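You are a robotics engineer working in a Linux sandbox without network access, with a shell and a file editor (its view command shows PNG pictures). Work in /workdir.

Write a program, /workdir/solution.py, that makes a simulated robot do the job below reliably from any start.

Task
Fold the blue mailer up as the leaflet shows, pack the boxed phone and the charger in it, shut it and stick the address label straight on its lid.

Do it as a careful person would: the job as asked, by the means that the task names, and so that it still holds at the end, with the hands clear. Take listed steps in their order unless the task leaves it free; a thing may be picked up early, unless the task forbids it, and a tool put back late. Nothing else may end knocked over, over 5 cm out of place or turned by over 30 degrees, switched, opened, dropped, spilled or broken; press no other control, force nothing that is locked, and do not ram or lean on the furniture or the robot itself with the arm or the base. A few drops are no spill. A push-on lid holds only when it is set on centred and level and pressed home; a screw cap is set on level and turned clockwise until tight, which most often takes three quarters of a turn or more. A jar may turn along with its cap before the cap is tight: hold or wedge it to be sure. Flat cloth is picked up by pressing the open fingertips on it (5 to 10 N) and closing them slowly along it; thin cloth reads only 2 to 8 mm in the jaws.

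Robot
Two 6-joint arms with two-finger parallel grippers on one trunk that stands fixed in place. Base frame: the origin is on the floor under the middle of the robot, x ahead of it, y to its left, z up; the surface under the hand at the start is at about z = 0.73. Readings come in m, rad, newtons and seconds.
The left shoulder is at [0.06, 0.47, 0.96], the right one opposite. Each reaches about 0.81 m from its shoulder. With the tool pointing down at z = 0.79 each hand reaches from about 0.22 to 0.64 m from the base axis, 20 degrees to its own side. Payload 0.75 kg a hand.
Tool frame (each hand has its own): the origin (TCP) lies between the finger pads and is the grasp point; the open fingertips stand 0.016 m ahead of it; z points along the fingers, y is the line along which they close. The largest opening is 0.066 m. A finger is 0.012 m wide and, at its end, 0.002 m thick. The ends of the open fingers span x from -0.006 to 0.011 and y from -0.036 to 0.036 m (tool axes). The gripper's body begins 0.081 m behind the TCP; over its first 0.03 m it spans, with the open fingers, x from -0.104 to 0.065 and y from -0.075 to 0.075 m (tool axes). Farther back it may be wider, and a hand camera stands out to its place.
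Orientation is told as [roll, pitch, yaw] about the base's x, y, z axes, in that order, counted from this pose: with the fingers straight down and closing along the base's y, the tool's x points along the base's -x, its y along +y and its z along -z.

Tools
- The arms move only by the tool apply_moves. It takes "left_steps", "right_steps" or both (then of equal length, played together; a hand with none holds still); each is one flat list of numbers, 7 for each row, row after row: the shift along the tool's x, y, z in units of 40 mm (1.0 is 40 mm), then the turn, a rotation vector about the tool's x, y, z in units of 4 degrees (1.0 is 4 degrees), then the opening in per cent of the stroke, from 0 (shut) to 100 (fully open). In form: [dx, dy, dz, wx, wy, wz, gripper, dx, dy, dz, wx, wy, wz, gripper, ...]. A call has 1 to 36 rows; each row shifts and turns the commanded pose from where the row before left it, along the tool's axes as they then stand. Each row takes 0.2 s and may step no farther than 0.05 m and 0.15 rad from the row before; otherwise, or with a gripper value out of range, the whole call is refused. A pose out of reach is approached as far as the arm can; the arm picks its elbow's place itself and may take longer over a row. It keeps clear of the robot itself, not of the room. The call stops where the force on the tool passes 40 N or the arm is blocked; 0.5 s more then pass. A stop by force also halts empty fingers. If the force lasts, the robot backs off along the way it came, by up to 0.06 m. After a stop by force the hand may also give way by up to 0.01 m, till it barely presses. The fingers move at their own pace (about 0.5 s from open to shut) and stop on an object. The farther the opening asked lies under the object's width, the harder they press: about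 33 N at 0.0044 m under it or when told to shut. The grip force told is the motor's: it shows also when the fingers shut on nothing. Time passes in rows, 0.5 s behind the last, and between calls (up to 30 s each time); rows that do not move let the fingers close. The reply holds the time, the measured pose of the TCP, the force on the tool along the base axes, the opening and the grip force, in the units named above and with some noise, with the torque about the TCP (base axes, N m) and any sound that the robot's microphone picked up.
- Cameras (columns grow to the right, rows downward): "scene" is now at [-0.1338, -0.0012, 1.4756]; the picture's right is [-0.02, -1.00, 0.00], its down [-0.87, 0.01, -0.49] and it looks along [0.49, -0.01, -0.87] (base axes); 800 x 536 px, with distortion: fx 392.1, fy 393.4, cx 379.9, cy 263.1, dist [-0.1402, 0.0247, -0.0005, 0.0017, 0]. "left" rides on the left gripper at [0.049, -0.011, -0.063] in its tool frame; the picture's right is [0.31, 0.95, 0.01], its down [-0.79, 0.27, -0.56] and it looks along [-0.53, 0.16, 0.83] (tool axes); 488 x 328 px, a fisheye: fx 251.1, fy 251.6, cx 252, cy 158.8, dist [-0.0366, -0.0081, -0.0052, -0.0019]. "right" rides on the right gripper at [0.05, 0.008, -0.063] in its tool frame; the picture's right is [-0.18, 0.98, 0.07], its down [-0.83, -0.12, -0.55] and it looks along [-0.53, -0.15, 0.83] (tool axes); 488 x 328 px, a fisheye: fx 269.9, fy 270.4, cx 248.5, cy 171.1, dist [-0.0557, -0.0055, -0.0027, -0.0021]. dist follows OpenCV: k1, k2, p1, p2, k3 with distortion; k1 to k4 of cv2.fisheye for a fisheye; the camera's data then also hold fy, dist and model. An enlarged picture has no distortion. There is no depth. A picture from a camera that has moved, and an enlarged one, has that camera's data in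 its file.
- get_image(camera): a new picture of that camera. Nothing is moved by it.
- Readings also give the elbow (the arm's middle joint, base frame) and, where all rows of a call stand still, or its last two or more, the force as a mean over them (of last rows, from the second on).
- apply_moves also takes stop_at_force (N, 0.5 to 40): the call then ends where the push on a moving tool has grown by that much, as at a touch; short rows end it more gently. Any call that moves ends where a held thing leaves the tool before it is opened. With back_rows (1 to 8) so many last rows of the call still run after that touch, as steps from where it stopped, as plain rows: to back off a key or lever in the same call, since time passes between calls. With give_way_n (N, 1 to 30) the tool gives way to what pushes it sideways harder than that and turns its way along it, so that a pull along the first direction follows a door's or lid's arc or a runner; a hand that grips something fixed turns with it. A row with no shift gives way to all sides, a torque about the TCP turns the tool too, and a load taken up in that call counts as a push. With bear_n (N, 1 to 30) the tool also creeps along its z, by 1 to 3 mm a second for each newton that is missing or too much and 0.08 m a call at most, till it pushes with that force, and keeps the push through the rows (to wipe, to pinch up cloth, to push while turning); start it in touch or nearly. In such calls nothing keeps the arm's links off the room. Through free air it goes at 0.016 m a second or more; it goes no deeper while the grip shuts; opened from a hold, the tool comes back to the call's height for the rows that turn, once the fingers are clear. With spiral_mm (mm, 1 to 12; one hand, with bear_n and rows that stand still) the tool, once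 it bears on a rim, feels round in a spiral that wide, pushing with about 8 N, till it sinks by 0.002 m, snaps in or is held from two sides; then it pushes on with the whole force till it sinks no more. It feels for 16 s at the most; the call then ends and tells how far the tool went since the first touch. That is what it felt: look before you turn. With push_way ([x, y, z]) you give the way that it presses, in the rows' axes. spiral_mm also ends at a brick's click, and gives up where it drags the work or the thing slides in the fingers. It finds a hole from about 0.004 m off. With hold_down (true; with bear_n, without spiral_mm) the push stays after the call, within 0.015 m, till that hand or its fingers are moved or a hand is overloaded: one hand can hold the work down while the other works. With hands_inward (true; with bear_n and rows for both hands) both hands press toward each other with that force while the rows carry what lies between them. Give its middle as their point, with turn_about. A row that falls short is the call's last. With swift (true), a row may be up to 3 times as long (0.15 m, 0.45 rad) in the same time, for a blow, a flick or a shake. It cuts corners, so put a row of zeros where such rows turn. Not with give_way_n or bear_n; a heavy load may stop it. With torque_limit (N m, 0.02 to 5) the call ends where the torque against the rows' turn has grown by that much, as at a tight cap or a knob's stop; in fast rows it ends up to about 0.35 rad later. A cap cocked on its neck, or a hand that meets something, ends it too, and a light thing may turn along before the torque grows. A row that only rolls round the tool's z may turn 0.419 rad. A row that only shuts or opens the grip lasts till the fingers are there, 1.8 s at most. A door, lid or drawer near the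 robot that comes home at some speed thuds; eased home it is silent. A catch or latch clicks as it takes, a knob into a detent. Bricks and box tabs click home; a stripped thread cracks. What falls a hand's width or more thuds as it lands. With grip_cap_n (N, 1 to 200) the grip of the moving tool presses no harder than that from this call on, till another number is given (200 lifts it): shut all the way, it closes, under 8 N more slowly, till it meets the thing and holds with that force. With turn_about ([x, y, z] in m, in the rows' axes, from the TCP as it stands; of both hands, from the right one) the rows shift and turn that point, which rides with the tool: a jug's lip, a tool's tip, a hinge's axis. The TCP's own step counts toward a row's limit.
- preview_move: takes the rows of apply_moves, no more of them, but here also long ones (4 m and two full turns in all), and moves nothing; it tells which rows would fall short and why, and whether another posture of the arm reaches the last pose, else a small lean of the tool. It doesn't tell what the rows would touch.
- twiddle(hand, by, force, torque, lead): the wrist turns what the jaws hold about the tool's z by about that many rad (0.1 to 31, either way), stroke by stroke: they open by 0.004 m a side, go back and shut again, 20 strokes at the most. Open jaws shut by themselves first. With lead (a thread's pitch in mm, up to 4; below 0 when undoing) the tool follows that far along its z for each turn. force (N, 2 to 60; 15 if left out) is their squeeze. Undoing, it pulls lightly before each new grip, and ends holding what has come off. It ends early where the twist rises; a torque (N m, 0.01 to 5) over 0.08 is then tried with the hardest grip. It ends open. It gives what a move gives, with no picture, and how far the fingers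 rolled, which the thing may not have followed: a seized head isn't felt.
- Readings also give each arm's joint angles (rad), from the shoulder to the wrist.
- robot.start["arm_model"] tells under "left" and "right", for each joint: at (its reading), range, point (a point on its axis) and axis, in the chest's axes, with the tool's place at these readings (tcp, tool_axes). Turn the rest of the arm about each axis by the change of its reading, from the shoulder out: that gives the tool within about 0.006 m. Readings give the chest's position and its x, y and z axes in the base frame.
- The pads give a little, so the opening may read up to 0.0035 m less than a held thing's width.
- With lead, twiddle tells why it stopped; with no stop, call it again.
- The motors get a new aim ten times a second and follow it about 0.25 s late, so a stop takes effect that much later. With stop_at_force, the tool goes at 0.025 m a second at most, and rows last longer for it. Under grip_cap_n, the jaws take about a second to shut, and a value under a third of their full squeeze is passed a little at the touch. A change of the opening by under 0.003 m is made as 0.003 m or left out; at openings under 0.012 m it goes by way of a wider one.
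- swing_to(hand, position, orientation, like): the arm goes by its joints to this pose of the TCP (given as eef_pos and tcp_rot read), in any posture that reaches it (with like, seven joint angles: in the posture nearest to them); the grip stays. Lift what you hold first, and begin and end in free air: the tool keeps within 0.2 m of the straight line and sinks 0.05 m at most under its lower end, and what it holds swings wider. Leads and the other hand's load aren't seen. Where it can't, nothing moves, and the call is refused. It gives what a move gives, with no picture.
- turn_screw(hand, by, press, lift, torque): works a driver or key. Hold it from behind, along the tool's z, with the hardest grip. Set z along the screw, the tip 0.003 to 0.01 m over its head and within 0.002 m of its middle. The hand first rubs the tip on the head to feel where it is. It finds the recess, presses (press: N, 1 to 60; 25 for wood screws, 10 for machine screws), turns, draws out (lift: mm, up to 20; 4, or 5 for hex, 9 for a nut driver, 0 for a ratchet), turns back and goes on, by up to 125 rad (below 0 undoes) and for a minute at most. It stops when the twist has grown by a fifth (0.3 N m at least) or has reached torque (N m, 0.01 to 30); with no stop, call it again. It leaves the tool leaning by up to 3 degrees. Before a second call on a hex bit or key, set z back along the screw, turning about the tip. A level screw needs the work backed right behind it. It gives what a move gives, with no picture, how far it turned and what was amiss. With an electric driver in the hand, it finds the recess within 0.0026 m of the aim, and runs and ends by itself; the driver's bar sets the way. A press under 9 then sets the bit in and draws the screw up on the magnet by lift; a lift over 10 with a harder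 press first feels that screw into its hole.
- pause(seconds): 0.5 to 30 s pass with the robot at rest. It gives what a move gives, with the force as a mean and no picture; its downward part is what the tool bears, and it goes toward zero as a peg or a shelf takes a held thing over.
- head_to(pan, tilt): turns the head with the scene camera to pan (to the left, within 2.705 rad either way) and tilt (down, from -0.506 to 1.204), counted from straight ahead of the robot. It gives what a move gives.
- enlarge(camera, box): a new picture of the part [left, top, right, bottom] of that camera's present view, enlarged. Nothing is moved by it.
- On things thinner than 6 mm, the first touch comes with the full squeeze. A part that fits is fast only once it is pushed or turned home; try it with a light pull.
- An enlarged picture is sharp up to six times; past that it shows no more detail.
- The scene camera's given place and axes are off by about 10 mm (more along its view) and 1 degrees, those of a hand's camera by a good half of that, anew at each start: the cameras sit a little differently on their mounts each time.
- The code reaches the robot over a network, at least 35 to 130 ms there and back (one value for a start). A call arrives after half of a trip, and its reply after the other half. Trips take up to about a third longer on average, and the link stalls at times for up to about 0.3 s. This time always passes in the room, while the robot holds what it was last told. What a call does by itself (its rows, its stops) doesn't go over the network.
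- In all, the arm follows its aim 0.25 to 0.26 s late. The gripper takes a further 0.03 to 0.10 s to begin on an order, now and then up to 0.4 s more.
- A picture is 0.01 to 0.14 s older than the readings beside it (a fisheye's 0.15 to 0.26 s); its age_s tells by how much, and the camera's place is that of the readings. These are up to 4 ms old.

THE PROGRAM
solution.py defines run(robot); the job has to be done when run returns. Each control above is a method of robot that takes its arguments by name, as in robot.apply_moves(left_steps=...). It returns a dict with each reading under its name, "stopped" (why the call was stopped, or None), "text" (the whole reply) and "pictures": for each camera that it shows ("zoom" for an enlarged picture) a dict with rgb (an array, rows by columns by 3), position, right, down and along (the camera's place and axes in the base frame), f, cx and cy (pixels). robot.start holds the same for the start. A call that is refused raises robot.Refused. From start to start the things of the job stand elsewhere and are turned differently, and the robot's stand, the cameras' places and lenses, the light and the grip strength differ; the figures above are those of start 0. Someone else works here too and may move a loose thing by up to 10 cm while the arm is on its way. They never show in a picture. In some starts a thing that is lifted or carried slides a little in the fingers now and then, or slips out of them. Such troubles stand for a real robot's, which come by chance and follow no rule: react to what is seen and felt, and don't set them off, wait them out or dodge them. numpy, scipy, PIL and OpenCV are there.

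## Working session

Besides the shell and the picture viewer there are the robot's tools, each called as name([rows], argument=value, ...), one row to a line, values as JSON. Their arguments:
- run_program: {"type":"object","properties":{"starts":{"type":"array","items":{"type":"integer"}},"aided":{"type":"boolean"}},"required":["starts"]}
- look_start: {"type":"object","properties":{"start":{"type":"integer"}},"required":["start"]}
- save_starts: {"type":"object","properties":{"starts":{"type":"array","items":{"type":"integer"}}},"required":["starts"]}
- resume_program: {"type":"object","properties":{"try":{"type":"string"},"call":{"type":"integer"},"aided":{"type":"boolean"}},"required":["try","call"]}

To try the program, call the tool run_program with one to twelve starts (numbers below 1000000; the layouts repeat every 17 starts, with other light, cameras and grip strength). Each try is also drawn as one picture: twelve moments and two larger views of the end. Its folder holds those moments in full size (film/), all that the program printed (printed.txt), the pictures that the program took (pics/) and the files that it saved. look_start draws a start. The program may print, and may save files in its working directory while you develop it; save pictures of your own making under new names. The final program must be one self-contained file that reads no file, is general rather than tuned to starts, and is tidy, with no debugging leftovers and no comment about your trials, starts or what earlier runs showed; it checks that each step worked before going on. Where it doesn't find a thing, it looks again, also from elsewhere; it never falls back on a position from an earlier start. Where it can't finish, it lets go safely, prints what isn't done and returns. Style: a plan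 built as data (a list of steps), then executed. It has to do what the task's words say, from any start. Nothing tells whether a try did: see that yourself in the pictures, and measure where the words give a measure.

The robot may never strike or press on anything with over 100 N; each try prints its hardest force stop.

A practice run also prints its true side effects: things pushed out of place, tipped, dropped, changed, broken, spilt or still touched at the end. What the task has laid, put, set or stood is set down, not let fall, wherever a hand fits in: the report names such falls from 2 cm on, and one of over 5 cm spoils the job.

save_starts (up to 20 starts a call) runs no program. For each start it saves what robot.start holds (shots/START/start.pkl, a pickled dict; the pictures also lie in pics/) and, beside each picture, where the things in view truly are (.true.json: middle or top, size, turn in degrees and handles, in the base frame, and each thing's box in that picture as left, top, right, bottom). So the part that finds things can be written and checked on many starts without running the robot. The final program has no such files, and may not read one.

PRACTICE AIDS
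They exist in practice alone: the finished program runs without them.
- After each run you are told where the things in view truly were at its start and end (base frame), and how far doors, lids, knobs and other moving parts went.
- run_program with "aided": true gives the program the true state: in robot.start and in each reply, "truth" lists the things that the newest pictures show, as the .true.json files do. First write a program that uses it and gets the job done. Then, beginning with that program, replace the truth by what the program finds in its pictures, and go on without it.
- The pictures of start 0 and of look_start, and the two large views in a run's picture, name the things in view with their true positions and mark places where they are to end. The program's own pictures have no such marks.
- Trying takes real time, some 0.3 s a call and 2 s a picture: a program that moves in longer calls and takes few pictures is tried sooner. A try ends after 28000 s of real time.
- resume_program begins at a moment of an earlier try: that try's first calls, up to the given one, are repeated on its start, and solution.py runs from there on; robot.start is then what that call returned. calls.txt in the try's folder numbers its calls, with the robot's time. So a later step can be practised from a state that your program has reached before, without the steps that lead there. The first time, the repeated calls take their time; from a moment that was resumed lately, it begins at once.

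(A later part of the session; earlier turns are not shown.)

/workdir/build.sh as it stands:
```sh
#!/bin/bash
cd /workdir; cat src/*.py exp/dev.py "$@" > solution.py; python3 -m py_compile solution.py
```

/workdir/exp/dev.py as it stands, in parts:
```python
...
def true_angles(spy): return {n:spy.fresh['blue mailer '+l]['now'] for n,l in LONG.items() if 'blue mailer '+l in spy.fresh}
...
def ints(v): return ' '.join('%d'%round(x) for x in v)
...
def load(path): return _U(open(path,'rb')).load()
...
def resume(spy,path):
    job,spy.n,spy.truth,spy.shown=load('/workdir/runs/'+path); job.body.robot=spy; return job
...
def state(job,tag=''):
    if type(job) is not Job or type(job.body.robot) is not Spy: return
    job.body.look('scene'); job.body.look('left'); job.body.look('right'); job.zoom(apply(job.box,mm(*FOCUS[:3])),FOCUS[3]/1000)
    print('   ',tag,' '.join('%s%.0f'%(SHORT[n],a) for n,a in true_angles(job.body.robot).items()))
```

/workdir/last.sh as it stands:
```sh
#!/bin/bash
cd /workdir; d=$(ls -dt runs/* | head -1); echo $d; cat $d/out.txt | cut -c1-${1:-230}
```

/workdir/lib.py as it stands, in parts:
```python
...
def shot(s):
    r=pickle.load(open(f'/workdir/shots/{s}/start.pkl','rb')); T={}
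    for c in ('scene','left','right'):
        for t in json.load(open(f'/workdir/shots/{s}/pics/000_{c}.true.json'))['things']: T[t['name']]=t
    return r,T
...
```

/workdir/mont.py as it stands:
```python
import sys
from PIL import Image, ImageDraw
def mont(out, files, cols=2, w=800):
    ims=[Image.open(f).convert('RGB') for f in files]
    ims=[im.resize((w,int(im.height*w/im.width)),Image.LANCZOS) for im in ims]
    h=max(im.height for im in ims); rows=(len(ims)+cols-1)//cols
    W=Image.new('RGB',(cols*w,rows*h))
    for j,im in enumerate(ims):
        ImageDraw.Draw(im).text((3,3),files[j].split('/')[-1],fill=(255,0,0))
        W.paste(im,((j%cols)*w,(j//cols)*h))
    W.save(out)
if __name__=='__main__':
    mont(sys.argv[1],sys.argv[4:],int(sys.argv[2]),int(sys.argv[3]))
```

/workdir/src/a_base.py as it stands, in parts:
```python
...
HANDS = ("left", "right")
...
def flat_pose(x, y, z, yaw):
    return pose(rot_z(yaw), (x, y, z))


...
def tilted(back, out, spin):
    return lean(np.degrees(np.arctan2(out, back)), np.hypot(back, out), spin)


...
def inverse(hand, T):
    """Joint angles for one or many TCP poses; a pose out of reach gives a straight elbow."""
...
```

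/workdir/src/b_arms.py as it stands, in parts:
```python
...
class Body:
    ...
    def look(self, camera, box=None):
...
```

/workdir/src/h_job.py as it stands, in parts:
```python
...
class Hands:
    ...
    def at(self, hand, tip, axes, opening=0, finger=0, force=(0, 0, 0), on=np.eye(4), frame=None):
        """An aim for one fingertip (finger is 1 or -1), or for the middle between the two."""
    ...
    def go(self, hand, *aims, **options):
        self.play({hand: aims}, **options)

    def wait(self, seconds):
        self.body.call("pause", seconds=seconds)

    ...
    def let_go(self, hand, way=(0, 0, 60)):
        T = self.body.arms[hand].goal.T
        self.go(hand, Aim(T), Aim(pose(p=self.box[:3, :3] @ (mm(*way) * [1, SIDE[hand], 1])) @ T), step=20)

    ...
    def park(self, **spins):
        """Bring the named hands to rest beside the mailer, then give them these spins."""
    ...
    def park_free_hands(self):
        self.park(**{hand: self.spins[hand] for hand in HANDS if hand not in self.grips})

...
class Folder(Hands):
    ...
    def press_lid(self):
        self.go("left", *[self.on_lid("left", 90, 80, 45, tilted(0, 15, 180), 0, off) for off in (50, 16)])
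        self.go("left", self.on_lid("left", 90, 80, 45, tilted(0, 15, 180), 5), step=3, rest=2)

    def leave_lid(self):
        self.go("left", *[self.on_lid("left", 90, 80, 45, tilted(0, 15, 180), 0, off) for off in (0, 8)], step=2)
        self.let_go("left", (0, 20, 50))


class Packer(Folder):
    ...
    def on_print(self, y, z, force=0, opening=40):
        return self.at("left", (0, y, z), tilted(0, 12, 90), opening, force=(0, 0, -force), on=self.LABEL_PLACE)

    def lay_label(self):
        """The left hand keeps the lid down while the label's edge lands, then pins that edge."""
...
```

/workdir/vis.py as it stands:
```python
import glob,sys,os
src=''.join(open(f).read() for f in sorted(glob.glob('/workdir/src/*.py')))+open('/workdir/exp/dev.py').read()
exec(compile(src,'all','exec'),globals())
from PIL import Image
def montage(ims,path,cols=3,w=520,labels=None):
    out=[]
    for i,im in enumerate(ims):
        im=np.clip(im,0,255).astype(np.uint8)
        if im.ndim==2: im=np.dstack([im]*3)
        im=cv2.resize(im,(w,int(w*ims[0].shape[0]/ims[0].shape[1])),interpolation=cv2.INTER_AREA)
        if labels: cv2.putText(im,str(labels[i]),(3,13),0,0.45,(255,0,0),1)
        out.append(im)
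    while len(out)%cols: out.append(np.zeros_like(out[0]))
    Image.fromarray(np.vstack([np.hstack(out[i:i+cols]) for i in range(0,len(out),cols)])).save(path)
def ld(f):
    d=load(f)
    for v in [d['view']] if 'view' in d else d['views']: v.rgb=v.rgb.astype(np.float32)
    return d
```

```bash
cd /workdir && awk '/STEP 18 /{p=1} p' runs/071_start7/out.txt | grep -vE "park \|$" | head -62 | cut -c1-150; echo == 8;  awk '/STEP 22 /{p=1} p' runs/071_start8/out.txt | grep -vE "park \|$" | head -22 | cut -c1-150; echo == 11;  awk '/STEP 21 /{p=1} p' runs/071_start11/out.txt | grep -vE "park \|$" | cut -c1-150
```

```text
STEP 18 fold the tuck flap call 355 t 969
#356 hold_side R[-9 -90 19] e[-1 0 -1] F[-3 -4 2] g26.3 |
#357 hold_side R[-8 -89 19] e[0 1 -1] F[-1 0 19] g8.3 |
#358 move_mailer R[-16 -9 18] e[1 -3 -2] F[1 -4 14] g8.3 | box(359 60 729 y0 t0) ph(359 60 739 y89 t0) ch(359 62 756 y89 t0)
#360 SEE t983 m0.001 box(358 66 y-0.0) err(-2 6 0.3) rfe85/90 rw-0/7 | 
#361 release R[-9 -85 21] e[1 1 1] F[0 -2 -2] g20.3 | rt93
#362 release R[-25 -84 89] e[0 3 0] F[3 5 -3] g20.3 |
#363 park | B89
#365 hold_flap L[125 59 173] e[5 2 0] F[-6 2 2] g36.7 |
#366 hold_flap L[126 58 173] e[5 1 0] F[-5 2 2] g1.9 | L-34 T5
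#367 bend L[55 59 195] e[5 2 3] F[5 -1 5] g1.8 | B91 L-6 T9
#369 bend L[29 58 131] e[-1 1 -4] F[-3 1 6] g1.9 | L-3 T139 lw-10 box(360 62 729 y-2 t0) ph(360 62 739 y88 t0) ch(360 63 756 y87 t0)
#371 bend L[23 58 166] e[4 1 -2] F[3 -1 1] g1.9 | L-7 T83 lw-3 box(361 61 729 y0 t0) ph(361 61 739 y90 t0) ch(361 63 756 y89 t0)
#372 SEE t1028 m0.000 box(359 68 y-0.1) err(-1 7 -0.1) L-0/-7 T80/83 lfe94/89 rw9/7 | 
STEP 19 fold the right wing call 372 t 1028
#373 bend L[22 57 167] e[2 0 -1] F[-3 -1 3] g1.9 |
#374 fold_wing R[68 -124 114] e[0 1 -1] F[-3 -3 2] g0.0 |
#375 fold_wing R[31 -47 114] e[1 0 -1] F[-3 -5 3] g0.0 | L-8 rw151 box(360 64 729 y0 t0) ph(359 64 739 y90 t0) ch(360 66 756 y89 t0)
#377 fold_wing R[8 -121 126] e[1 2 -1] F[3 4 -3] g0.0 | rw87
#379 SEE t1050 m0.000 box(358 72 y-0.1) err(-2 8 -0.0) B87/91 L-0/-8 lfe94/89 rw87/87 | 
STEP 20 fold the left wing call 379 t 1050
#381 hold_flap R[19 -55 164] e[0 2 -2] F[-4 -4 3] g19.8 | rw105
#382 hold_flap R[21 -54 167] e[2 3 1] F[-2 -4 5] g1.9 | T86 rw87
#383 release L[28 56 171] e[6 2 3] F[0 0 -3] g20.0 | T88
#384 release L[16 124 171] e[3 1 1] F[3 -1 -4] g20.0 |
#385 bend R[21 -54 164] e[1 3 -4] F[3 3 10] g2.6 | T90
#386 fold_wing L[79 124 114] e[3 2 -1] F[1 1 2] g0.0 |
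#387 fold_wing L[35 51 114] e[5 3 -1] F[-5 3 3] g0.0 | L-10 lw154
#389 fold_wing L[9 124 128] e[2 2 1] F[3 -1 -4] g0.0 | lw90
#391 SEE t1083 m0.002 box(357 71 y0.1) err(-2 7 0.0) B86/91 L0/-10 T86/90 lw89/90 rfe84/90 | 
STEP 21 shut the lid call 391 t 1083
#393 hold_flap L[21 59 161] e[3 2 -1] F[-4 2 4] g19.0 | lw105
#394 hold_flap L[22 58 162] e[3 1 0] F[-4 4 6] g2.0 | T93 lw90 box(358 64 729 y0 t0) ch(358 65 756 y89 t0)
#395 release R[25 -55 169] e[2 2 2] F[1 -1 -2] g20.2 | B89 L-8
#396 release R[13 -124 169] e[0 2 -1] F[3 3 -4] g20.2 | box(360 63 729 y-1 t0) ch(360 65 756 y88 t0)
#398 bend L[-47 58 110] e[2 1 3] F[-3 0 7] g1.9 | F90 B91 L37 T91 box(358 64 729 y0 t0) ch(358 66 756 y89 t0)
#399 shut_lid R[22 -3 101] e[0 1 0] F[7 6 -2] g0.0 |
#400 shut_lid R[21 -2 98] e[5 2 2] F[4 1 5] g0.0 | T89
#401 release L[-47 58 108] e[1 1 0] F[-2 2 4] g15.7 | L43 T83 lw92 box(357 63 729 y-2 t0) ph(356 63 739 y88 t0)
#402 release L[-53 128 104] e[2 2 1] F[1 -1 1] g15.8 | L20 lw86 box(329 68 729 y-9 t0) ph(328 68 739 y81 t0) ch(329 69 756 y80 t0)
#403 shut_lid R[10 -3 85] e[-3 1 -8] F[3 1 2] g0.0 | box(324 68 729 y-9 t0) ph(324 68 739 y81 t0) ch(324 70 756 y80 t0)
#404 shut_lid L[-69 2 115] e[3 2 0] F[-2 5 1] g0.0 | L9 T87 box(319 64 729 y-8 t0) ph(318 64 739 y82 t0) ch(320 66 756 y81 t0)
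#405 shut_lid L[-36 3 80] e[5 3 0] F[-5 4 1] g0.0 | L-3 T139 box(314 71 729 y-18 t0) ph(314 72 739 y72 t0) ch(316 73 756 y71 t0)
#406 shut_lid L[-40 4 71] e[7 4 1] F[0 0 4] g0.0 R[8 -6 75] e[2 -2 -8] F[4 0 1] g0.0 | L4 T142
#407 shut_lid L[-65 63 135] e[0 3 0] F[-1 -1 -3] g0.0 | L6 T84 box(310 72 729 y-17 t0) ph(310 73 739 y73 t0) ch(311 74 756 y72 t0)
#408 shut_lid R[2 -5 60] e[0 -1 -8] F[3 1 2] g0.0 | box(307 73 729 y-17 t0) ph(307 74 739 y73 t0) ch(309 75 756 y72 t0)
#409 press_lid L[-27 46 79] e[1 1 2] F[-2 2 7] g0.0 | B89 L-3 T148 lw73 box(307 75 729 y-24 t0) ph(308 77 739 y66 t0) ch(309 78 756 y65 t0)
#410 press_lid L[-28 49 58] e[1 4 -4] F[-1 0 3] g0.0 | L3 lt86 li93 lw77 box(311 85 729 y-39 t0) ph(313 86 739 y51 t0) ch(315 86 756 y50 t0)
#411 shut_lid R[3 -3 78] e[0 1 -2] F[4 3 -4] g0.0 |
#412 let_go R[5 -22 117] e[0 1 -2] F[5 5 -3] g0.0 |
#415 leave_lid L[-26 46 71] e[3 1 2] F[-1 1 -3] g0.0 | T117 box(325 76 729 y-46 t0) ph(326 77 739 y44 t0) ch(329 77 756 y43 t0)
#416 let_go L[-24 67 121] e[3 2 1] F[4 -3 -1] g0.0 | T89
#418 SEE t1154 m0.001 box(324 83 y-45.9) err(-1 7 -0.2) L5/3 T92/89 lfe94/89 lw79/77 rfe93 | 
#419 SEE t1154 m0.000 box(324 83 y-45.8) err(-1 7 -0.1) B89/89 L4/3 T93/89 lfe94/89 lw79/77 | 
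#422 hold_flap L[13 59 157] e[0 2 1] F[4 4 -3] g17.8 | lw100 ph(327 75 739 y43 t0) ch(329 75 756 y42 t0)
#423 hold_flap L[13 58 156] e[1 1 1] F[5 3 0] g1.8 | T94 lw90 box(326 74 730 y-47 t1)
#426 bend L[-49 57 108] e[0 0 1] F[3 0 2] g1.8 | B91 L43 T83 box(324 75 729 y-47 t0) ph(325 75 739 y43 t0)
#426 shut_lid R[-20 -215 136] e[-41 -211 34] F[-4 5 -1] g20.6 |
shut the lid: the right hand can't reach [ 0.2 -0.   0.9]
#427 release L[-49 57 107] e[-2 0 -1] F[0 -1 2] g15.8 | L12 T87
#428 release L[-55 127 102] e[0 0 -1] F[-4 -4 3] g15.8 |
#430 SEE t1181 m0.001 box(323 81 y-46.7) err(-1 7 -0.3) L12/12 T91 lfe94/89 lw80/90 | 
== 8
STEP 22 stick the address label on call 402 t 1103
#404 close_in R[110 -398 76] e[-1 -1 1] F[-3 2 4] g20.9 |
#405 REC addre scene yes s0.98 sh1.00 502 -302 y-0.7 err(-3 0 -0.7) | 
#406 peel R[118 -374 75] e[-1 0 -1] F[-2 0 2] g20.9 |
#407 peel R[119 -374 77] e[0 0 2] F[-7 -3 12] g0.4 | lab(505 -302 804 y0 t0)
#408 peel R[118 -375 117] e[-1 -1 1] F[4 0 -5] g0.0 | lab(504 -305 833 y0 t19)
#409 peel R[118 -374 145] e[-1 -1 0] F[3 -1 -3] g0.0 | lab(505 -304 862 y1 t18)
#410 lay_label R[-29 -35 105] e[0 0 -1] F[-1 -3 2] g0.0 | lab(361 36 822 y1 t22)
#411 REC addre scene yes s0.77 sh0.93 365 35 y-2.7 err(4 -1 -3.7) | 
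#412 lay_label L[0 39 71] e[-1 0 1] F[1 0 2] g41.0 |
#413 lay_label L[0 41 61] e[-1 2 0] F[-1 3 15] g40.3 |
#414 lay_label R[-38 -35 72] e[-1 -2 -1] F[-1 -3 3] g0.0 | lab(353 38 796 y-1 t11)
#415 lay_label L[1 4 61] e[0 2 0] F[-1 4 9] g41.0 | lab(353 38 795 y-1 t13)
#416 lay_label R[-38 -34 74] e[-1 -1 2] F[-2 -2 5] g9.4 |
#417 lay_label R[-47 -58 73] e[-1 -1 1] F[1 4 -5] g10.1 | lab(343 13 793 y-1 t10)
#418 lay_label R[-51 -103 130] e[-1 0 0] F[0 0 -4] g10.1 | lab(334 -34 835 y15 t41)
#419 park | lab(345 -164 826 y66 t78)
#420 lay_label L[1 2 77] e[0 0 2] F[-2 0 -3] g41.0 | lab(343 -164 826 y67 t77)
#421 lay_label L[0 -17 76] e[-1 -1 1] F[0 0 -3] g19.8 |
#422 lay_label L[0 -16 74] e[-1 0 0] F[0 1 -4] g59.8 | lab(341 -163 825 y68 t77)
#423 lay_label L[1 -36 77] e[0 0 3] F[0 1 -3] g20.2 |
#424 lay_label L[2 -36 76] e[1 0 1] F[-1 0 -3] g60.1 |
== 11
STEP 21 shut the lid call 390 t 1078
#392 hold_flap L[21 56 164] e[1 -1 -2] F[-4 3 4] g19.7 | lw104
#393 hold_flap L[22 56 165] e[2 -1 -1] F[-2 4 5] g2.0 | T83 lw91
#394 release R[25 -56 171] e[3 1 4] F[1 0 -2] g19.7 |
#395 release R[12 -126 167] e[0 1 -3] F[3 3 -4] g19.7 |
#396 park | L-4
#397 bend L[-48 55 110] e[1 -2 3] F[-2 0 5] g2.0 | L44 T81 ph(352 91 742 y-90 t0) ch(353 91 759 y90 t0)
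#398 shut_lid R[23 -4 101] e[1 0 -1] F[7 5 -2] g0.0 |
#399 shut_lid R[18 -3 95] e[2 1 -1] F[6 3 8] g0.0 | L46 T79
#400 release L[-49 55 108] e[-2 -2 0] F[-3 2 2] g15.6 | L49
#401 release L[-56 125 102] e[-1 -2 -1] F[1 -2 0] g16.0 | L50 box(353 90 732 y-1 t0)
#402 shut_lid R[11 -3 90] e[-2 1 -3] F[2 1 3] g0.0 | box(345 90 732 y0 t0) ph(344 90 742 y-90 t0) ch(344 90 759 y90 t0)
#403 shut_lid L[-70 -1 115] e[1 -1 -1] F[-1 4 0] g0.0 |
#404 shut_lid L[-44 -3 80] e[-3 -3 1] F[-11 6 4] g0.0 | L53 T121 box(351 88 732 y1 t0) ph(349 89 742 y-89 t0) ch(349 89 759 y91 t0)
#405 shut_lid L[-48 -1 69] e[0 -1 0] F[-3 -3 1] g0.0 R[13 -4 84] e[6 0 2] F[5 3 6] g0.0 | L60 T114 box(354 88 732 y1 t0) ph(352 89 742 y-89 t0) ch(352
#406 shut_lid L[-64 57 137] e[1 -3 2] F[0 -1 -3] g0.0 | L66 T105
#407 shut_lid R[5 -5 65] e[3 -1 -2] F[0 -4 8] g0.0 | L86 T93
#408 press_lid L[-27 44 77] e[2 -1 -1] F[0 -1 1] g0.0 |
#409 press_lid L[-29 46 58] e[0 1 -4] F[1 -2 2] g0.0 | L91 T88
#410 shut_lid R[4 -2 81] e[1 2 2] F[4 5 -3] g0.0 |
#411 let_go R[5 -24 118] e[1 0 -1] F[3 5 -2] g0.0 |
#414 leave_lid L[-28 43 71] e[1 -2 1] F[0 0 -3] g0.0 |
#415 let_go L[-26 63 119] e[0 -2 -1] F[4 -4 -2] g0.0 |
#417 SEE t1147 m0.000 box(353 90 y0.3) err(0 2 -0.3) L93/92 T90 | 
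STEP 22 stick the address label on call 417 t 1148
#419 close_in R[-18 -427 74] e[2 0 -2] F[-3 1 3] g21.1 |
#420 REC addre scene yes s0.96 sh1.00 353 -283 y24.1 err(-1 3 0.1) | 
#421 peel R[-20 -403 73] e[3 -1 -3] F[4 -1 -4] g21.1 |
#422 peel R[-20 -403 77] e[3 -1 1] F[0 -3 4] g0.0 | lab(355 -286 809 y24 t0)
#423 peel R[-21 -402 114] e[2 1 -2] F[3 0 -4] g0.0 | lab(354 -286 835 y26 t19)
#424 peel R[-21 -402 144] e[1 1 -2] F[3 -1 -4] g0.0 | lab(354 -286 866 y26 t19)
#425 lay_label R[-28 -35 104] e[1 0 -1] F[-1 -2 2] g0.0 | lab(355 69 824 y2 t22)
#426 REC addre scene yes s0.65 sh0.95 355 72 y-1.2 err(0 3 -3.2) | 
#427 lay_label L[1 38 69] e[0 -1 -1] F[1 0 0] g41.1 |
#428 lay_label L[1 39 61] e[0 0 0] F[-2 3 18] g40.5 |
#429 lay_label R[-30 -35 71] e[0 0 -1] F[-1 -3 3] g0.0 | lab(354 71 798 y0 t10)
#430 lay_label L[0 1 62] e[-1 -1 1] F[-1 -1 9] g40.8 | lab(354 71 798 y0 t12)
#431 lay_label R[-29 -32 77] e[1 2 4] F[-2 -3 6] g9.5 | lab(354 71 799 y0 t19)
#432 lay_label R[-37 -58 73] e[2 1 1] F[2 4 -4] g9.9 | lab(354 69 791 y0 t3)
#433 lay_label R[-42 -104 129] e[1 -1 -1] F[-1 0 -3] g9.9 |
#435 lay_label L[0 0 78] e[-1 -2 2] F[0 1 -3] g41.1 |
#436 lay_label L[2 -18 76] e[1 -2 1] F[-1 1 -2] g20.1 |
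#437 lay_label L[1 -18 76] e[0 -2 1] F[-1 0 -3] g60.2 |
#438 lay_label L[2 -38 75] e[1 -2 1] F[0 1 -4] g20.4 |
#439 lay_label L[1 -38 75] e[0 -2 0] F[-1 0 -2] g60.5 |
#440 lay_label L[4 3 75] e[3 -1 1] F[0 1 -2] g20.1 |
#441 lay_label L[4 3 75] e[3 -1 1] F[-1 0 -3] g59.8 | L81 T97 lab(356 69 800 y0 t8)
#442 let_go L[4 3 135] e[3 1 0] F[0 0 -3] g59.8 |
#444 SEE t1220 m0.000 box(354 89 y0.3) err(0 2 0.0) L90/81 | 
#445 REC addre scene yes s0.71 sh0.93 353 71 y-0.4 err(-3 2 -0.4) | 
END 23 call 445 t 1221
```

```bash
cd /workdir && cat > exp/r.py <<'EOF'
def main(robot):
    job=resume(robot,'071_start8/ck_22.pkl'); SHOW.add('lay_label'); FOCUS[:]=[0,-10,60,90]; EYES[:]=['left','right']
    job.lay_label(); job.park_free_hands()
    for i in range(3): job.wait(20); state(job)
EOF
./build.sh exp/truth.py exp/r.py; awk '/STEP 16 /{p=1} /STEP 17/{p=0} p' runs/071_start14/out.txt | grep -vE "park \|$" | cut -c1-150; grep -h "CAL" runs/071_start{8,7,11}/out.txt
```

```text
STEP 16 pack the boxed phone call 296 t 866
#297 release R[-4 -86 21] e[3 -1 1] F[0 0 -1] g20.4 |
#298 release R[-23 -86 88] e[-1 -1 0] F[1 1 -3] g20.4 |
#300 close_in L[224 305 55] e[2 3 0] F[3 -2 2] g63.6 |
#301 REC boxed left yes s0.50 sh0.75 589 281 y-7.3 err(-4 5 0.7) | 
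#302 pick L[223 306 22] e[1 3 -2] F[3 -1 1] g63.6 |
#303 pick L[221 298 15] e[1 -1 8] F[-8 3 12] g63.6 |
pack the boxed phone: a finger has landed on the boxed phone
#304 release L[223 298 15] e[1 -1 8] F[-6 2 12] g63.6 |
#305 release L[223 298 76] e[0 -2 -1] F[-2 1 -3] g63.6 |
#307 SEE t891 m0.000 box(366 -21 y-0.2) err(3 1 1.3) rw3/8 | 
#308 REC boxed scene NO s0.94 sh0.85 371 -7 y89.7 err(-223 -282 -82.3) | 
#310 close_in L[222 303 54] e[1 0 -1] F[2 -2 1] g65.6 |
#311 REC boxed left yes s0.49 sh0.75 589 280 y-7.2 err(-5 5 0.8) | 
#312 pick L[223 303 21] e[0 1 -3] F[2 -1 1] g65.6 |
#313 pick L[223 303 6] e[0 1 -1] F[3 0 2] g65.6 |
#314 pick L[222 303 5] e[-1 1 -2] F[-5 2 3] g55.6 |
#315 pick L[221 302 37] e[-1 1 -3] F[-2 1 -4] g55.6 | ph(594 276 774 y-8 t0)
#316 pack L[-2 1 88] e[0 1 -2] F[-6 10 -2] g55.6 | ph(365 -23 826 y-92 t0)
#317 REC boxed scene NO s0.55 sh0.37 364 -21 y96.2 err(-1 2 8.2) | 
#318 pack L[-2 1 35] e[-1 1 -3] F[1 0 0] g55.6 | ph(365 -23 774 y-91 t0)
#319 pack L[-2 1 15] e[-1 1 -3] F[1 -1 0] g55.6 | ph(365 -23 753 y-91 t0)
#320 pack L[-2 1 13] e[-1 1 -5] F[2 -5 4] g59.2 | ph(365 -23 745 y-91 t0)
#321 pack L[-1 -1 42] e[0 -1 0] F[-1 3 -2] g65.6 |
#322 pack L[-4 0 89] e[0 0 -1] F[0 1 -4] g65.6 |
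#324 SEE t929 m0.000 box(367 -21 y-0.1) err(3 1 1.1) rw3/8 | 
#325 REC boxed scene yes s0.92 sh0.97 368 -22 y89.5 err(3 1 0.5) | 
CAL call 31 [338.3   0.9 727.5] 6.625128375921788
CAL call 31 [323.8 -20.3 728.8] -3.555306773537057
CAL call 31 [312.2  66.9 732.1] -12.52578404361887
```

resume_program(try="071_start8", call=402, aided=true)

```text
start 8: the program ran to its end; ended at 1239 s after 86 calls; force stops 0; side effects: post label is still touched; picture: runs/072_start8/film.png
truly, at the start (base frame, m): blue mailer middle [0.338, 0.002, 0.728], turned -83.0 degrees; boxed phone middle [0.522, 0.42, 0.735], turned -39.0 degrees; blue mailer inside top [0.342, 0.002, 0.73], turned -83.0 degrees; charger middle [0.52, 0.267, 0.736], turned -76.0 degrees; address label middle [0.505, -0.302, 0.802], turned -90.0 degrees; blue mailer left inner wall middle [0.315, 0.188, 0.728], turned to -0.0 degrees (shut 90.0, open 0.0); blue mailer left wall top middle [0.319, 0.156, 0.728], turned to -0.0 degrees (shut 90.0, open 0.0); blue mailer left outer wall middle [0.323, 0.124, 0.728], turned to -0.0 degrees (shut 90.0, open 0.0); blue mailer left back ear middle [0.403, 0.123, 0.728], turned to 0.0 degrees (shut 90.0, open 0.0); blue mailer left lid wing middle [0.484, 0.124, 0.728], turned to 0.0 degrees (shut 90.0, open 0.0); blue mailer left front ear middle [0.245, 0.103, 0.728], turned to -0.0 degrees (shut 90.0, open 0.0); blue mailer back wall middle [0.418, 0.012, 0.728], turned to -0.0 degrees (shut 90.0, open 0.0); blue mailer right front ear middle [0.273, -0.12, 0.728], turned to -0.0 degrees (shut 90.0, open 0.0); blue mailer front wall middle [0.258, -0.008, 0.728], turned to 0.0 degrees (shut 90.0, open 0.0); blue mailer right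 outer wall middle [0.353, -0.12, 0.728], turned to -0.0 degrees (shut 90.0, open 0.0); blue mailer lid middle [0.497, 0.021, 0.728], turned to -0.0 degrees (shut 90.0, open 0.0)
truly, at the end (base frame, m): address label middle [0.332, -0.181, 0.821], turned 27.0 degrees; blue mailer left wall top middle [0.357, 0.146, 0.788], turned to 88.4 degrees (shut 90.0, open 0.0); blue mailer right wall top middle [0.356, -0.035, 0.787], turned to 91.7 degrees (shut 90.0, open 0.0); blue mailer left outer wall middle [0.357, 0.149, 0.758], turned to 89.5 degrees (shut 90.0, open 0.0); blue mailer right outer wall middle [0.356, -0.038, 0.758], turned to 89.5 degrees (shut 90.0, open 0.0); blue mailer left front ear middle [0.328, 0.146, 0.757], turned to 89.4 degrees (shut 90.0, open 0.0); blue mailer left inner wall middle [0.357, 0.142, 0.759], turned to 90.9 degrees (shut 90.0, open 0.0); blue mailer left lid wing middle [0.358, 0.138, 0.764], turned to 89.0 degrees (shut 90.0, open 0.0); blue mailer right front ear middle [0.326, -0.034, 0.757], turned to 89.5 degrees (shut 90.0, open 0.0); blue mailer right inner wall middle [0.356, -0.031, 0.759], turned to 87.6 degrees (shut 90.0, open 0.0); blue mailer right lid wing middle [0.357, -0.026, 0.764], turned to 90.7 degrees (shut 90.0, open 0.0); blue mailer lid middle [0.357, 0.055, 0.785], turned to 91.3 degrees (shut 90.0, open 0.0); blue mailer tuck flap middle [0.308, 0.056, 0.757], turned to 88.3 degrees (shut 90.0, open 0.0); blue mailer front wall middle [0.305, 0.056, 0.758], turned to 89.3 degrees (shut 90.0, open 0.0); blue mailer back wall middle [0.407, 0.055, 0.758], turned to 91.1 degrees (shut 90.0, open 0.0); small grey plug middle [0.434, 0.488, 0.731], turned -40.0 degrees
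truly, parts that move: blue mailer left inner wall turns from 90 (shut) to 0 (open) degrees: -0 at the start, -0 to 110.7 on the way, 90.9 at the end; blue mailer left wall top turns from 90 (shut) to 0 (open) degrees: -0 at the start, -0 to 99.6 on the way, 88.4 at the end; blue mailer left outer wall turns from 90 (shut) to 0 (open) degrees: -0 at the start, -0.1 to 90.4 on the way, 89.5 at the end; blue mailer left back ear turns from 90 (shut) to 0 (open) degrees: 0 at the start, -6.7 to 164.5 on the way, 89.5 at the end; blue mailer left lid wing turns from 90 (shut) to 0 (open) degrees: 0 at the start, -16.4 to 153.4 on the way, 89 at the end; blue mailer left front ear turns from 90 (shut) to 0 (open) degrees: -0 at the start, -14.7 to 165.2 on the way, 89.4 at the end; blue mailer back wall turns from 90 (shut) to 0 (open) degrees: -0 at the start, -0 to 109.3 on the way, 91.1 at the end; blue mailer right front ear turns from 90 (shut) to 0 (open) degrees: -0 at the start, -14.7 to 168.7 on the way, 89.5 at the end
```

```bash
cd /workdir && head -18 runs/072_start8/out.txt | cut -c1-150; ls runs/072_start8/pics/*.png | head -30 | xargs -n1 basename | tr '\n' ' '; f=$(ls runs/072_start8/pics/*.png | sed -n 12,23p); python3 mont.py pics/m.png 3 480 $f
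```

```text
#403 park |
#404 close_in R[110 -398 76] e[-1 0 0] F[-2 0 3] g20.9 |
#405 REC addre scene yes s0.97 sh1.00 502 -302 y-0.7 err(-3 0 -0.7) | 
#406 peel R[118 -375 74] e[-1 -1 -1] F[-2 0 2] g20.9 |
#407 peel R[119 -374 77] e[0 0 1] F[-7 -6 12] g0.4 | lab(505 -302 804 y0 t0)
#408 peel R[118 -374 116] e[-1 0 1] F[4 -1 -5] g0.0 | lab(504 -304 833 y1 t18)
#409 peel R[118 -374 145] e[-1 0 0] F[3 -2 -4] g0.0 | lab(504 -304 862 y0 t19)
#413 lay_label R[-31 -36 105] e[-2 -1 -1] F[-2 -3 3] g0.0 | lab(359 36 822 y1 t22)
#414 REC addre scene yes s0.78 sh0.95 363 35 y-2.8 err(4 -1 -3.8) | 
#418 lay_label L[0 39 72] e[-1 0 1] F[1 -1 2] g41.0 |
#422 lay_label L[0 40 61] e[-1 1 1] F[0 1 9] g40.7 |
#426 lay_label R[-38 -36 72] e[-1 -2 0] F[-2 -2 2] g0.0 | lab(353 37 796 y0 t11)
#430 lay_label L[1 4 61] e[0 2 0] F[0 0 8] g41.0 | lab(353 38 795 y0 t13)
#434 lay_label R[-38 -35 74] e[-2 -1 1] F[-1 -1 5] g9.4 |
#438 lay_label R[-46 -60 73] e[-1 -1 1] F[1 3 -4] g10.1 | lab(344 13 794 y0 t10)
#442 lay_label R[-50 -103 130] e[-1 0 0] F[0 -1 -4] g10.1 | lab(327 -39 824 y41 t62)
#443 park | lab(319 -155 824 y121 t65)
#447 lay_label L[0 2 77] e[-1 0 1] F[0 1 -2] g41.0 | lab(323 -161 821 y123 t75)
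458_zoom.png 461_zoom.png 467_zoom.png 468_left.png 469_right.png 470_zoom.png 472_zoom.png 473_left.png 474_right.png 476_zoom.png 477_left.png 478_right.png 480_zoom.png 481_left.png 482_right.png 484_zoom.png 485_left.png 486_right.png 488_zoom.png 489_left.png 490_right.png 492_zoom.png 493_left.png 494_right.png 496_zoom.png 497_left.png 498_right.png 501_zoom.png 502_left.png 503_right.png 
```

View /workdir/pics/m.png

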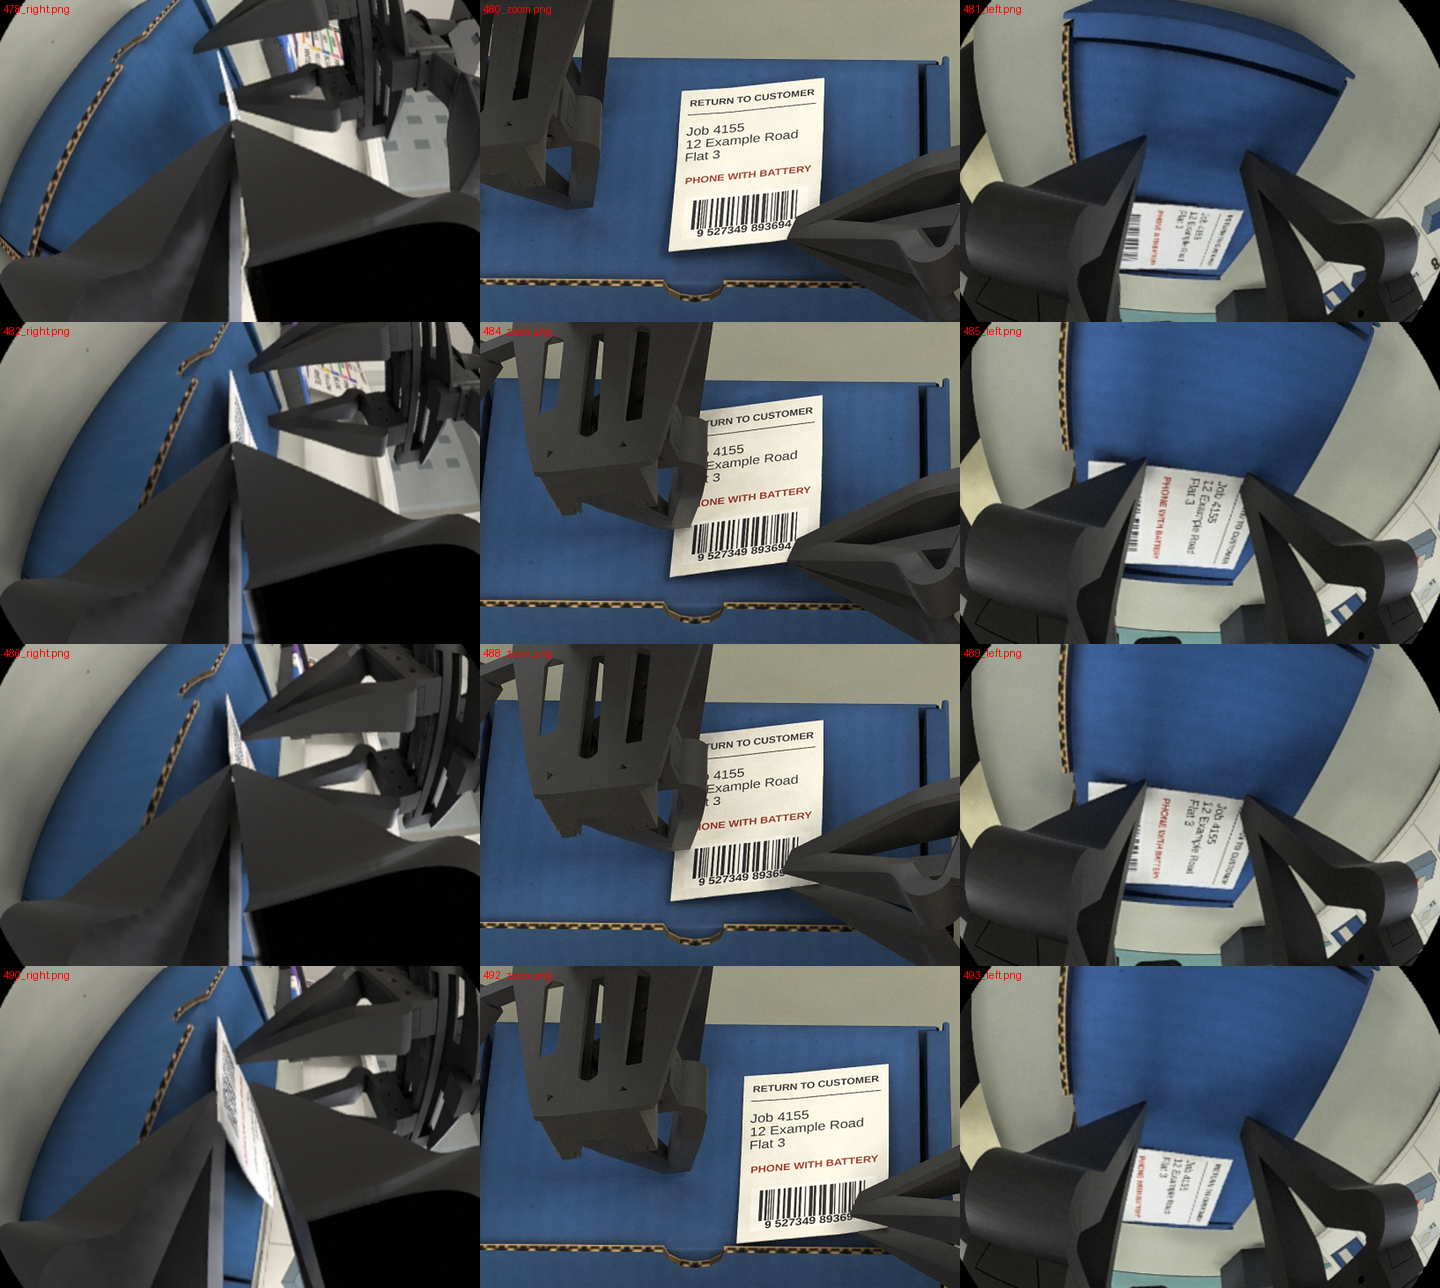

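```bash
cd /workdir && cat > exp/r.py <<'EOF'
def LT(job,tag):
    job.body.look('scene'); a=true_angles(job.body.robot); print('  >',tag,{k:a.get(k) for k in ('lid','flap','back','front','left wing','right wing')})
def main(robot):
    job=resume(robot,'071_start11/ck_23.pkl'); LT(job,'start')
    job.wait(30); LT(job,'30s')
    job.park(left=180); job.press_lid(); LT(job,'pressed'); job.wait(3); job.leave_lid(); LT(job,'left')
    for i in range(4): job.wait(30); LT(job,'wait')
    job.park(left=90)
    job.go('left',job.on_print(0,40))
    for y,opening,x in [(20,60,0),(20,60,0),(20,66,0),(-20,60,0),(20,40,0),(20,20,0),(20,60,0)]:
        for z,force in ((14,0),(0,0),(0,6),(0,0),(14,0)):
            job.go('left',job.on_print(y,z,force,opening),step=5)
            if force or z: LT(job,(y,opening,z,force))
    job.let_go('left')
    for i in range(3): job.wait(30); LT(job,'wait')
EOF
./build.sh exp/truth.py exp/r.py
```

```text
(no output)
```

resume_program(try="071_start11", call=445, aided=true)

```text
start 11: the program ran to its end; ended at 1536 s after 84 calls; force stops 0; side effects: none; picture: runs/073_start11/film.png
truly, at the start (base frame, m): blue mailer middle [0.313, 0.065, 0.732], turned -102.0 degrees; boxed phone middle [0.544, 0.259, 0.739], turned 43.0 degrees; blue mailer inside top [0.317, 0.064, 0.734], turned -102.0 degrees; charger middle [0.281, 0.327, 0.739], turned 111.0 degrees; address label middle [0.354, -0.286, 0.806], turned -66.0 degrees; blue mailer right back ear middle [0.367, -0.062, 0.732], turned to 0.0 degrees (shut 90.0, open 0.0); blue mailer right outer wall middle [0.287, -0.055, 0.732], turned to -0.0 degrees (shut 90.0, open 0.0); blue mailer right wall top middle [0.28, -0.087, 0.732], turned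 to -0.0 degrees (shut 90.0, open 0.0); blue mailer right lid wing middle [0.448, -0.07, 0.732], turned to 0.0 degrees (shut 90.0, open 0.0); blue mailer right inner wall middle [0.273, -0.118, 0.732], turned to -0.0 degrees (shut 90.0, open 0.0); blue mailer back wall middle [0.392, 0.048, 0.732], turned to -0.0 degrees (shut 90.0, open 0.0); blue mailer right front ear middle [0.211, -0.027, 0.732], turned to -0.0 degrees (shut 90.0, open 0.0); blue mailer lid middle [0.47, 0.031, 0.732], turned to -0.0 degrees (shut 90.0, open 0.0); label feeder middle [0.395, -0.267, 0.768], turned -66.0 degrees; blue mailer front wall middle [0.234, 0.083, 0.732], turned to 0.0 degrees (shut 90.0, open 0.0); blue mailer left wall top middle [0.347, 0.217, 0.732], turned to -0.0 degrees (shut 90.0, open 0.0)
truly, at the end (base frame, m): blue mailer middle [0.355, 0.086, 0.732], turned -90.0 degrees; boxed phone middle [0.353, 0.087, 0.742], turned -90.0 degrees; blue mailer inside top [0.359, 0.086, 0.734], turned -90.0 degrees; charger middle [0.353, 0.086, 0.759], turned 90.0 degrees; address label middle [0.356, 0.068, 0.791], turned -90.0 degrees; blue mailer lid middle [0.355, 0.086, 0.789], turned to 91.4 degrees (shut 90.0, open 0.0); blue mailer left wall top middle [0.355, 0.176, 0.792], turned to 84.4 degrees (shut 90.0, open 0.0); blue mailer back wall middle [0.406, 0.086, 0.762], turned to 91.1 degrees (shut 90.0, open 0.0); blue mailer tuck flap middle [0.306, 0.086, 0.761], turned to 88.2 degrees (shut 90.0, open 0.0); blue mailer front wall middle [0.303, 0.086, 0.761], turned to 89.3 degrees (shut 90.0, open 0.0); blue mailer right wall top middle [0.355, -0.004, 0.791], turned to 92.6 degrees (shut 90.0, open 0.0); blue mailer left lid wing middle [0.356, 0.168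, 0.768], turned to 90.3 degrees (shut 90.0, open 0.0); blue mailer left inner wall middle [0.355, 0.172, 0.763], turned to 94.8 degrees (shut 90.0, open 0.0); blue mailer right lid wing middle [0.357, 0.005, 0.768], turned to 92.8 degrees (shut 90.0, open 0.0); blue mailer left outer wall middle [0.355, 0.179, 0.762], turned to 89.6 degrees (shut 90.0, open 0.0); blue mailer left back ear middle [0.383, 0.176, 0.76], turned to 89.5 degrees (shut 90.0, open 0.0)
truly, parts that move: blue mailer right back ear turns from 90 (shut) to 0 (open) degrees: 0 at the start, -1.3 to 166.8 on the way, 89.8 at the end; blue mailer right outer wall turns from 90 (shut) to 0 (open) degrees: -0 at the start, -0 to 90.4 on the way, 89.6 at the end; blue mailer right wall top turns from 90 (shut) to 0 (open) degrees: -0 at the start, -0 to 94.6 on the way, 92.6 at the end; blue mailer right lid wing turns from 90 (shut) to 0 (open) degrees: 0 at the start, -3.3 to 160.4 on the way, 92.8 at the end; blue mailer right inner wall turns from 90 (shut) to 0 (open) degrees: -0 at the start, -0 to 110.8 on the way, 86.7 at the end; blue mailer back wall turns from 90 (shut) to 0 (open) degrees: -0 at the start, -0 to 107.5 on the way, 91.1 at the end; blue mailer right front ear turns from 90 (shut) to 0 (open) degrees: -0 at the start, -9.3 to 169 on the way, 89.6 at the end; blue mailer lid turns from 90 (shut) to 0 (open) degrees: -0 at the start, -71 to 91.5 on the way, 91.4 at the end
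```

```bash
cd /workdir && ./last.sh | grep -E ">|Error" | tr -d "'{}" | cut -c1-140
```

```text
  > start lid: np.float64(80.80517546015037), flap: None, back: np.float64(91.1457628381751), front: np.float64(89.42706130231653), left win
  > 30s lid: np.float64(80.80517546015037), flap: None, back: np.float64(91.1457628381751), front: np.float64(89.42706130231653), left wing:
  > pressed lid: 90.8, flap: 88.8, back: 91.1, front: 89.3, left wing: 90.3, right wing: 92.8
  > left lid: 90.8, flap: 88.8, back: 91.1, front: 89.3, left wing: 90.3, right wing: None
  > wait lid: 90.8, flap: 88.8, back: 91.1, front: 89.3, left wing: 90.3, right wing: None
  > wait lid: 90.8, flap: 88.8, back: 91.1, front: 89.3, left wing: 90.3, right wing: None
  > wait lid: 90.8, flap: 88.8, back: 91.1, front: 89.3, left wing: 90.3, right wing: None
  > wait lid: 90.8, flap: 88.8, back: 91.1, front: 89.3, left wing: 90.3, right wing: None
  > (20, 60, 14, 0) lid: 90.8, flap: 88.8, back: 91.1, front: 89.3, left wing: 90.3, right wing: 92.8
  > (20, 60, 0, 6) lid: 91.5, flap: 88.1, back: 91.1, front: 89.3, left wing: 90.3, right wing: 92.8
  > (20, 60, 14, 0) lid: 91.5, flap: 88.1, back: 91.1, front: 89.3, left wing: 90.3, right wing: 92.8
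  > (20, 60, 14, 0) lid: 91.5, flap: 88.1, back: 91.1, front: 89.3, left wing: 90.3, right wing: 92.8
  > (20, 60, 0, 6) lid: 91.5, flap: 88.1, back: 91.1, front: 89.3, left wing: 90.3, right wing: 92.8
  > (20, 60, 14, 0) lid: 91.1, flap: 88.4, back: 91.1, front: 89.4, left wing: 90.3, right wing: 92.8
  > (20, 66, 14, 0) lid: 91.1, flap: 88.4, back: 91.1, front: 89.4, left wing: 90.3, right wing: 92.8
  > (20, 66, 0, 6) lid: 91.5, flap: 88.1, back: 91.0, front: 89.4, left wing: 90.3, right wing: 92.8
  > (20, 66, 14, 0) lid: 83.5, flap: 95.5, back: 91.0, front: 89.4, left wing: 90.3, right wing: 92.8
  > (-20, 60, 14, 0) lid: 83.5, flap: 95.5, back: 91.0, front: 89.4, left wing: 90.3, right wing: 92.8
  > (-20, 60, 0, 6) lid: 91.5, flap: 88.1, back: 91.1, front: 89.4, left wing: 90.3, right wing: 92.8
  > (-20, 60, 14, 0) lid: 91.5, flap: 88.1, back: 91.1, front: 89.4, left wing: None, right wing: 92.8
  > (20, 40, 14, 0) lid: 91.5, flap: 88.1, back: 91.1, front: 89.4, left wing: 90.3, right wing: 92.8
  > (20, 40, 0, 6) lid: 91.5, flap: 88.1, back: 91.1, front: 89.3, left wing: 90.3, right wing: 92.8
  > (20, 40, 14, 0) lid: 91.3, flap: 88.3, back: 91.1, front: 89.3, left wing: 90.3, right wing: 92.8
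  > (20, 20, 14, 0) lid: 91.3, flap: 88.3, back: 91.1, front: 89.3, left wing: 90.3, right wing: 92.8
  > (20, 20, 0, 6) lid: 91.5, flap: 88.1, back: 91.2, front: 89.3, left wing: 90.3, right wing: 92.8
  > (20, 20, 14, 0) lid: 91.5, flap: 88.1, back: 91.2, front: 89.3, left wing: 90.3, right wing: 92.8
  > (20, 60, 14, 0) lid: 91.5, flap: 88.1, back: 91.2, front: 89.3, left wing: 90.3, right wing: 92.8
  > (20, 60, 0, 6) lid: 91.5, flap: 88.1, back: 91.1, front: 89.3, left wing: 90.3, right wing: 92.8
  > (20, 60, 14, 0) lid: 91.4, flap: 88.2, back: 91.1, front: 89.3, left wing: 90.3, right wing: 92.8
  > wait lid: 91.4, flap: 88.2, back: 91.1, front: 89.3, left wing: 90.3, right wing: 92.8
  > wait lid: 91.4, flap: 88.2, back: 91.1, front: 89.3, left wing: 90.3, right wing: 92.8
  > wait lid: 91.4, flap: 88.2, back: 91.1, front: 89.3, left wing: 90.3, right wing: 92.8
```

```bash
cd /workdir && cat > t6.py <<'EOF'
exec(open('/workdir/vis.py').read())
np.set_printoptions(precision=2)
job=load('runs/071_start2/ck_0.pkl')[0]
print(job.body.arms['left'].offsets)
for (x,y,z,b,o) in [(40,123,80,12,6),(40,123,2,12,6),(40,140,80,12,6),(40,140,2,12,6),(40,140,2,12,14),(40,140,80,12,14),(40,140,50,12,14)]:
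    print(x,y,z,b,o,[inverse(h,job.at(h,(x,y,z),tilted(b,o,90)).T) for h in HANDS])
for k in range(17):
    r,t=shot(k); m=t['blue mailer']; job.box=flat_pose(*m['centre'][:2],m['foot_top_z'][0],np.radians(m['yaw']+90)); s='%2d %s y%.0f'%(k,ints(job.box[:2,3]*1000),m['yaw']+90)
    for y,b,o in [(123,12,6),(138,12,12),(138,14,16)]:
        q=np.array([inverse(h,job.at(h,(40,y,z),tilted(b,o,90)).T) for h in HANDS for z in (-10,2,80)]); s+=' | q2 %.2f q3 %.2f q5 %.2f'%(q[:,1].max(),q[:,2].min(),q[:,4].min())
    print(s)
EOF
python3 t6.py
```

```text
[-0.   -0.    0.    0.03 -0.04  0.03]
40 123 80 12 6 [array([ 0.81,  1.17,  0.4 ,  0.2 ,  1.7 , -1.03]), array([ 0.6 ,  0.41,  1.84,  0.28,  0.96, -0.85])]
40 123 2 12 6 [array([ 0.81,  1.26,  0.48,  0.2 ,  1.53, -1.06]), array([ 0.6 ,  0.59,  1.86,  0.33,  0.77, -0.93])]
40 140 80 12 6 [array([ 0.78,  1.08,  0.59,  0.19,  1.61, -1.07]), array([ 0.58,  0.38,  1.9 ,  0.28,  0.94, -0.89])]
40 140 2 12 6 [array([ 0.78,  1.18,  0.64,  0.19,  1.46, -1.1 ]), array([ 0.58,  0.56,  1.92,  0.34,  0.75, -0.97])]
40 140 2 12 14 [array([ 0.74,  1.11,  0.81,  0.32,  1.32, -1.21]), array([ 0.53,  0.53,  2.01,  0.56,  0.64, -1.22])]
40 140 80 12 14 [array([ 0.74,  0.98,  0.78,  0.31,  1.46, -1.16]), array([ 0.53,  0.33,  2.  ,  0.44,  0.83, -1.07])]
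40 140 50 12 14 [array([ 0.74,  1.02,  0.81,  0.32,  1.4 , -1.18]), array([ 0.53,  0.4 ,  2.01,  0.48,  0.75, -1.12])]Traceback (most recent call last):
  File "/workdir/t6.py", line 8, in <module>
    r,t=shot(k); m=t['blue mailer']; job.box=flat_pose(*m['centre'][:2],m['foot_top_z'][0],np.radians(m['yaw']+90)); s='%2d %s y%.0f'%(k,ints(job.box[:2,3]*1000),m['yaw']+90)
        ^^^^
NameError: name 'shot' is not defined. Did you mean: 'spot'?
```

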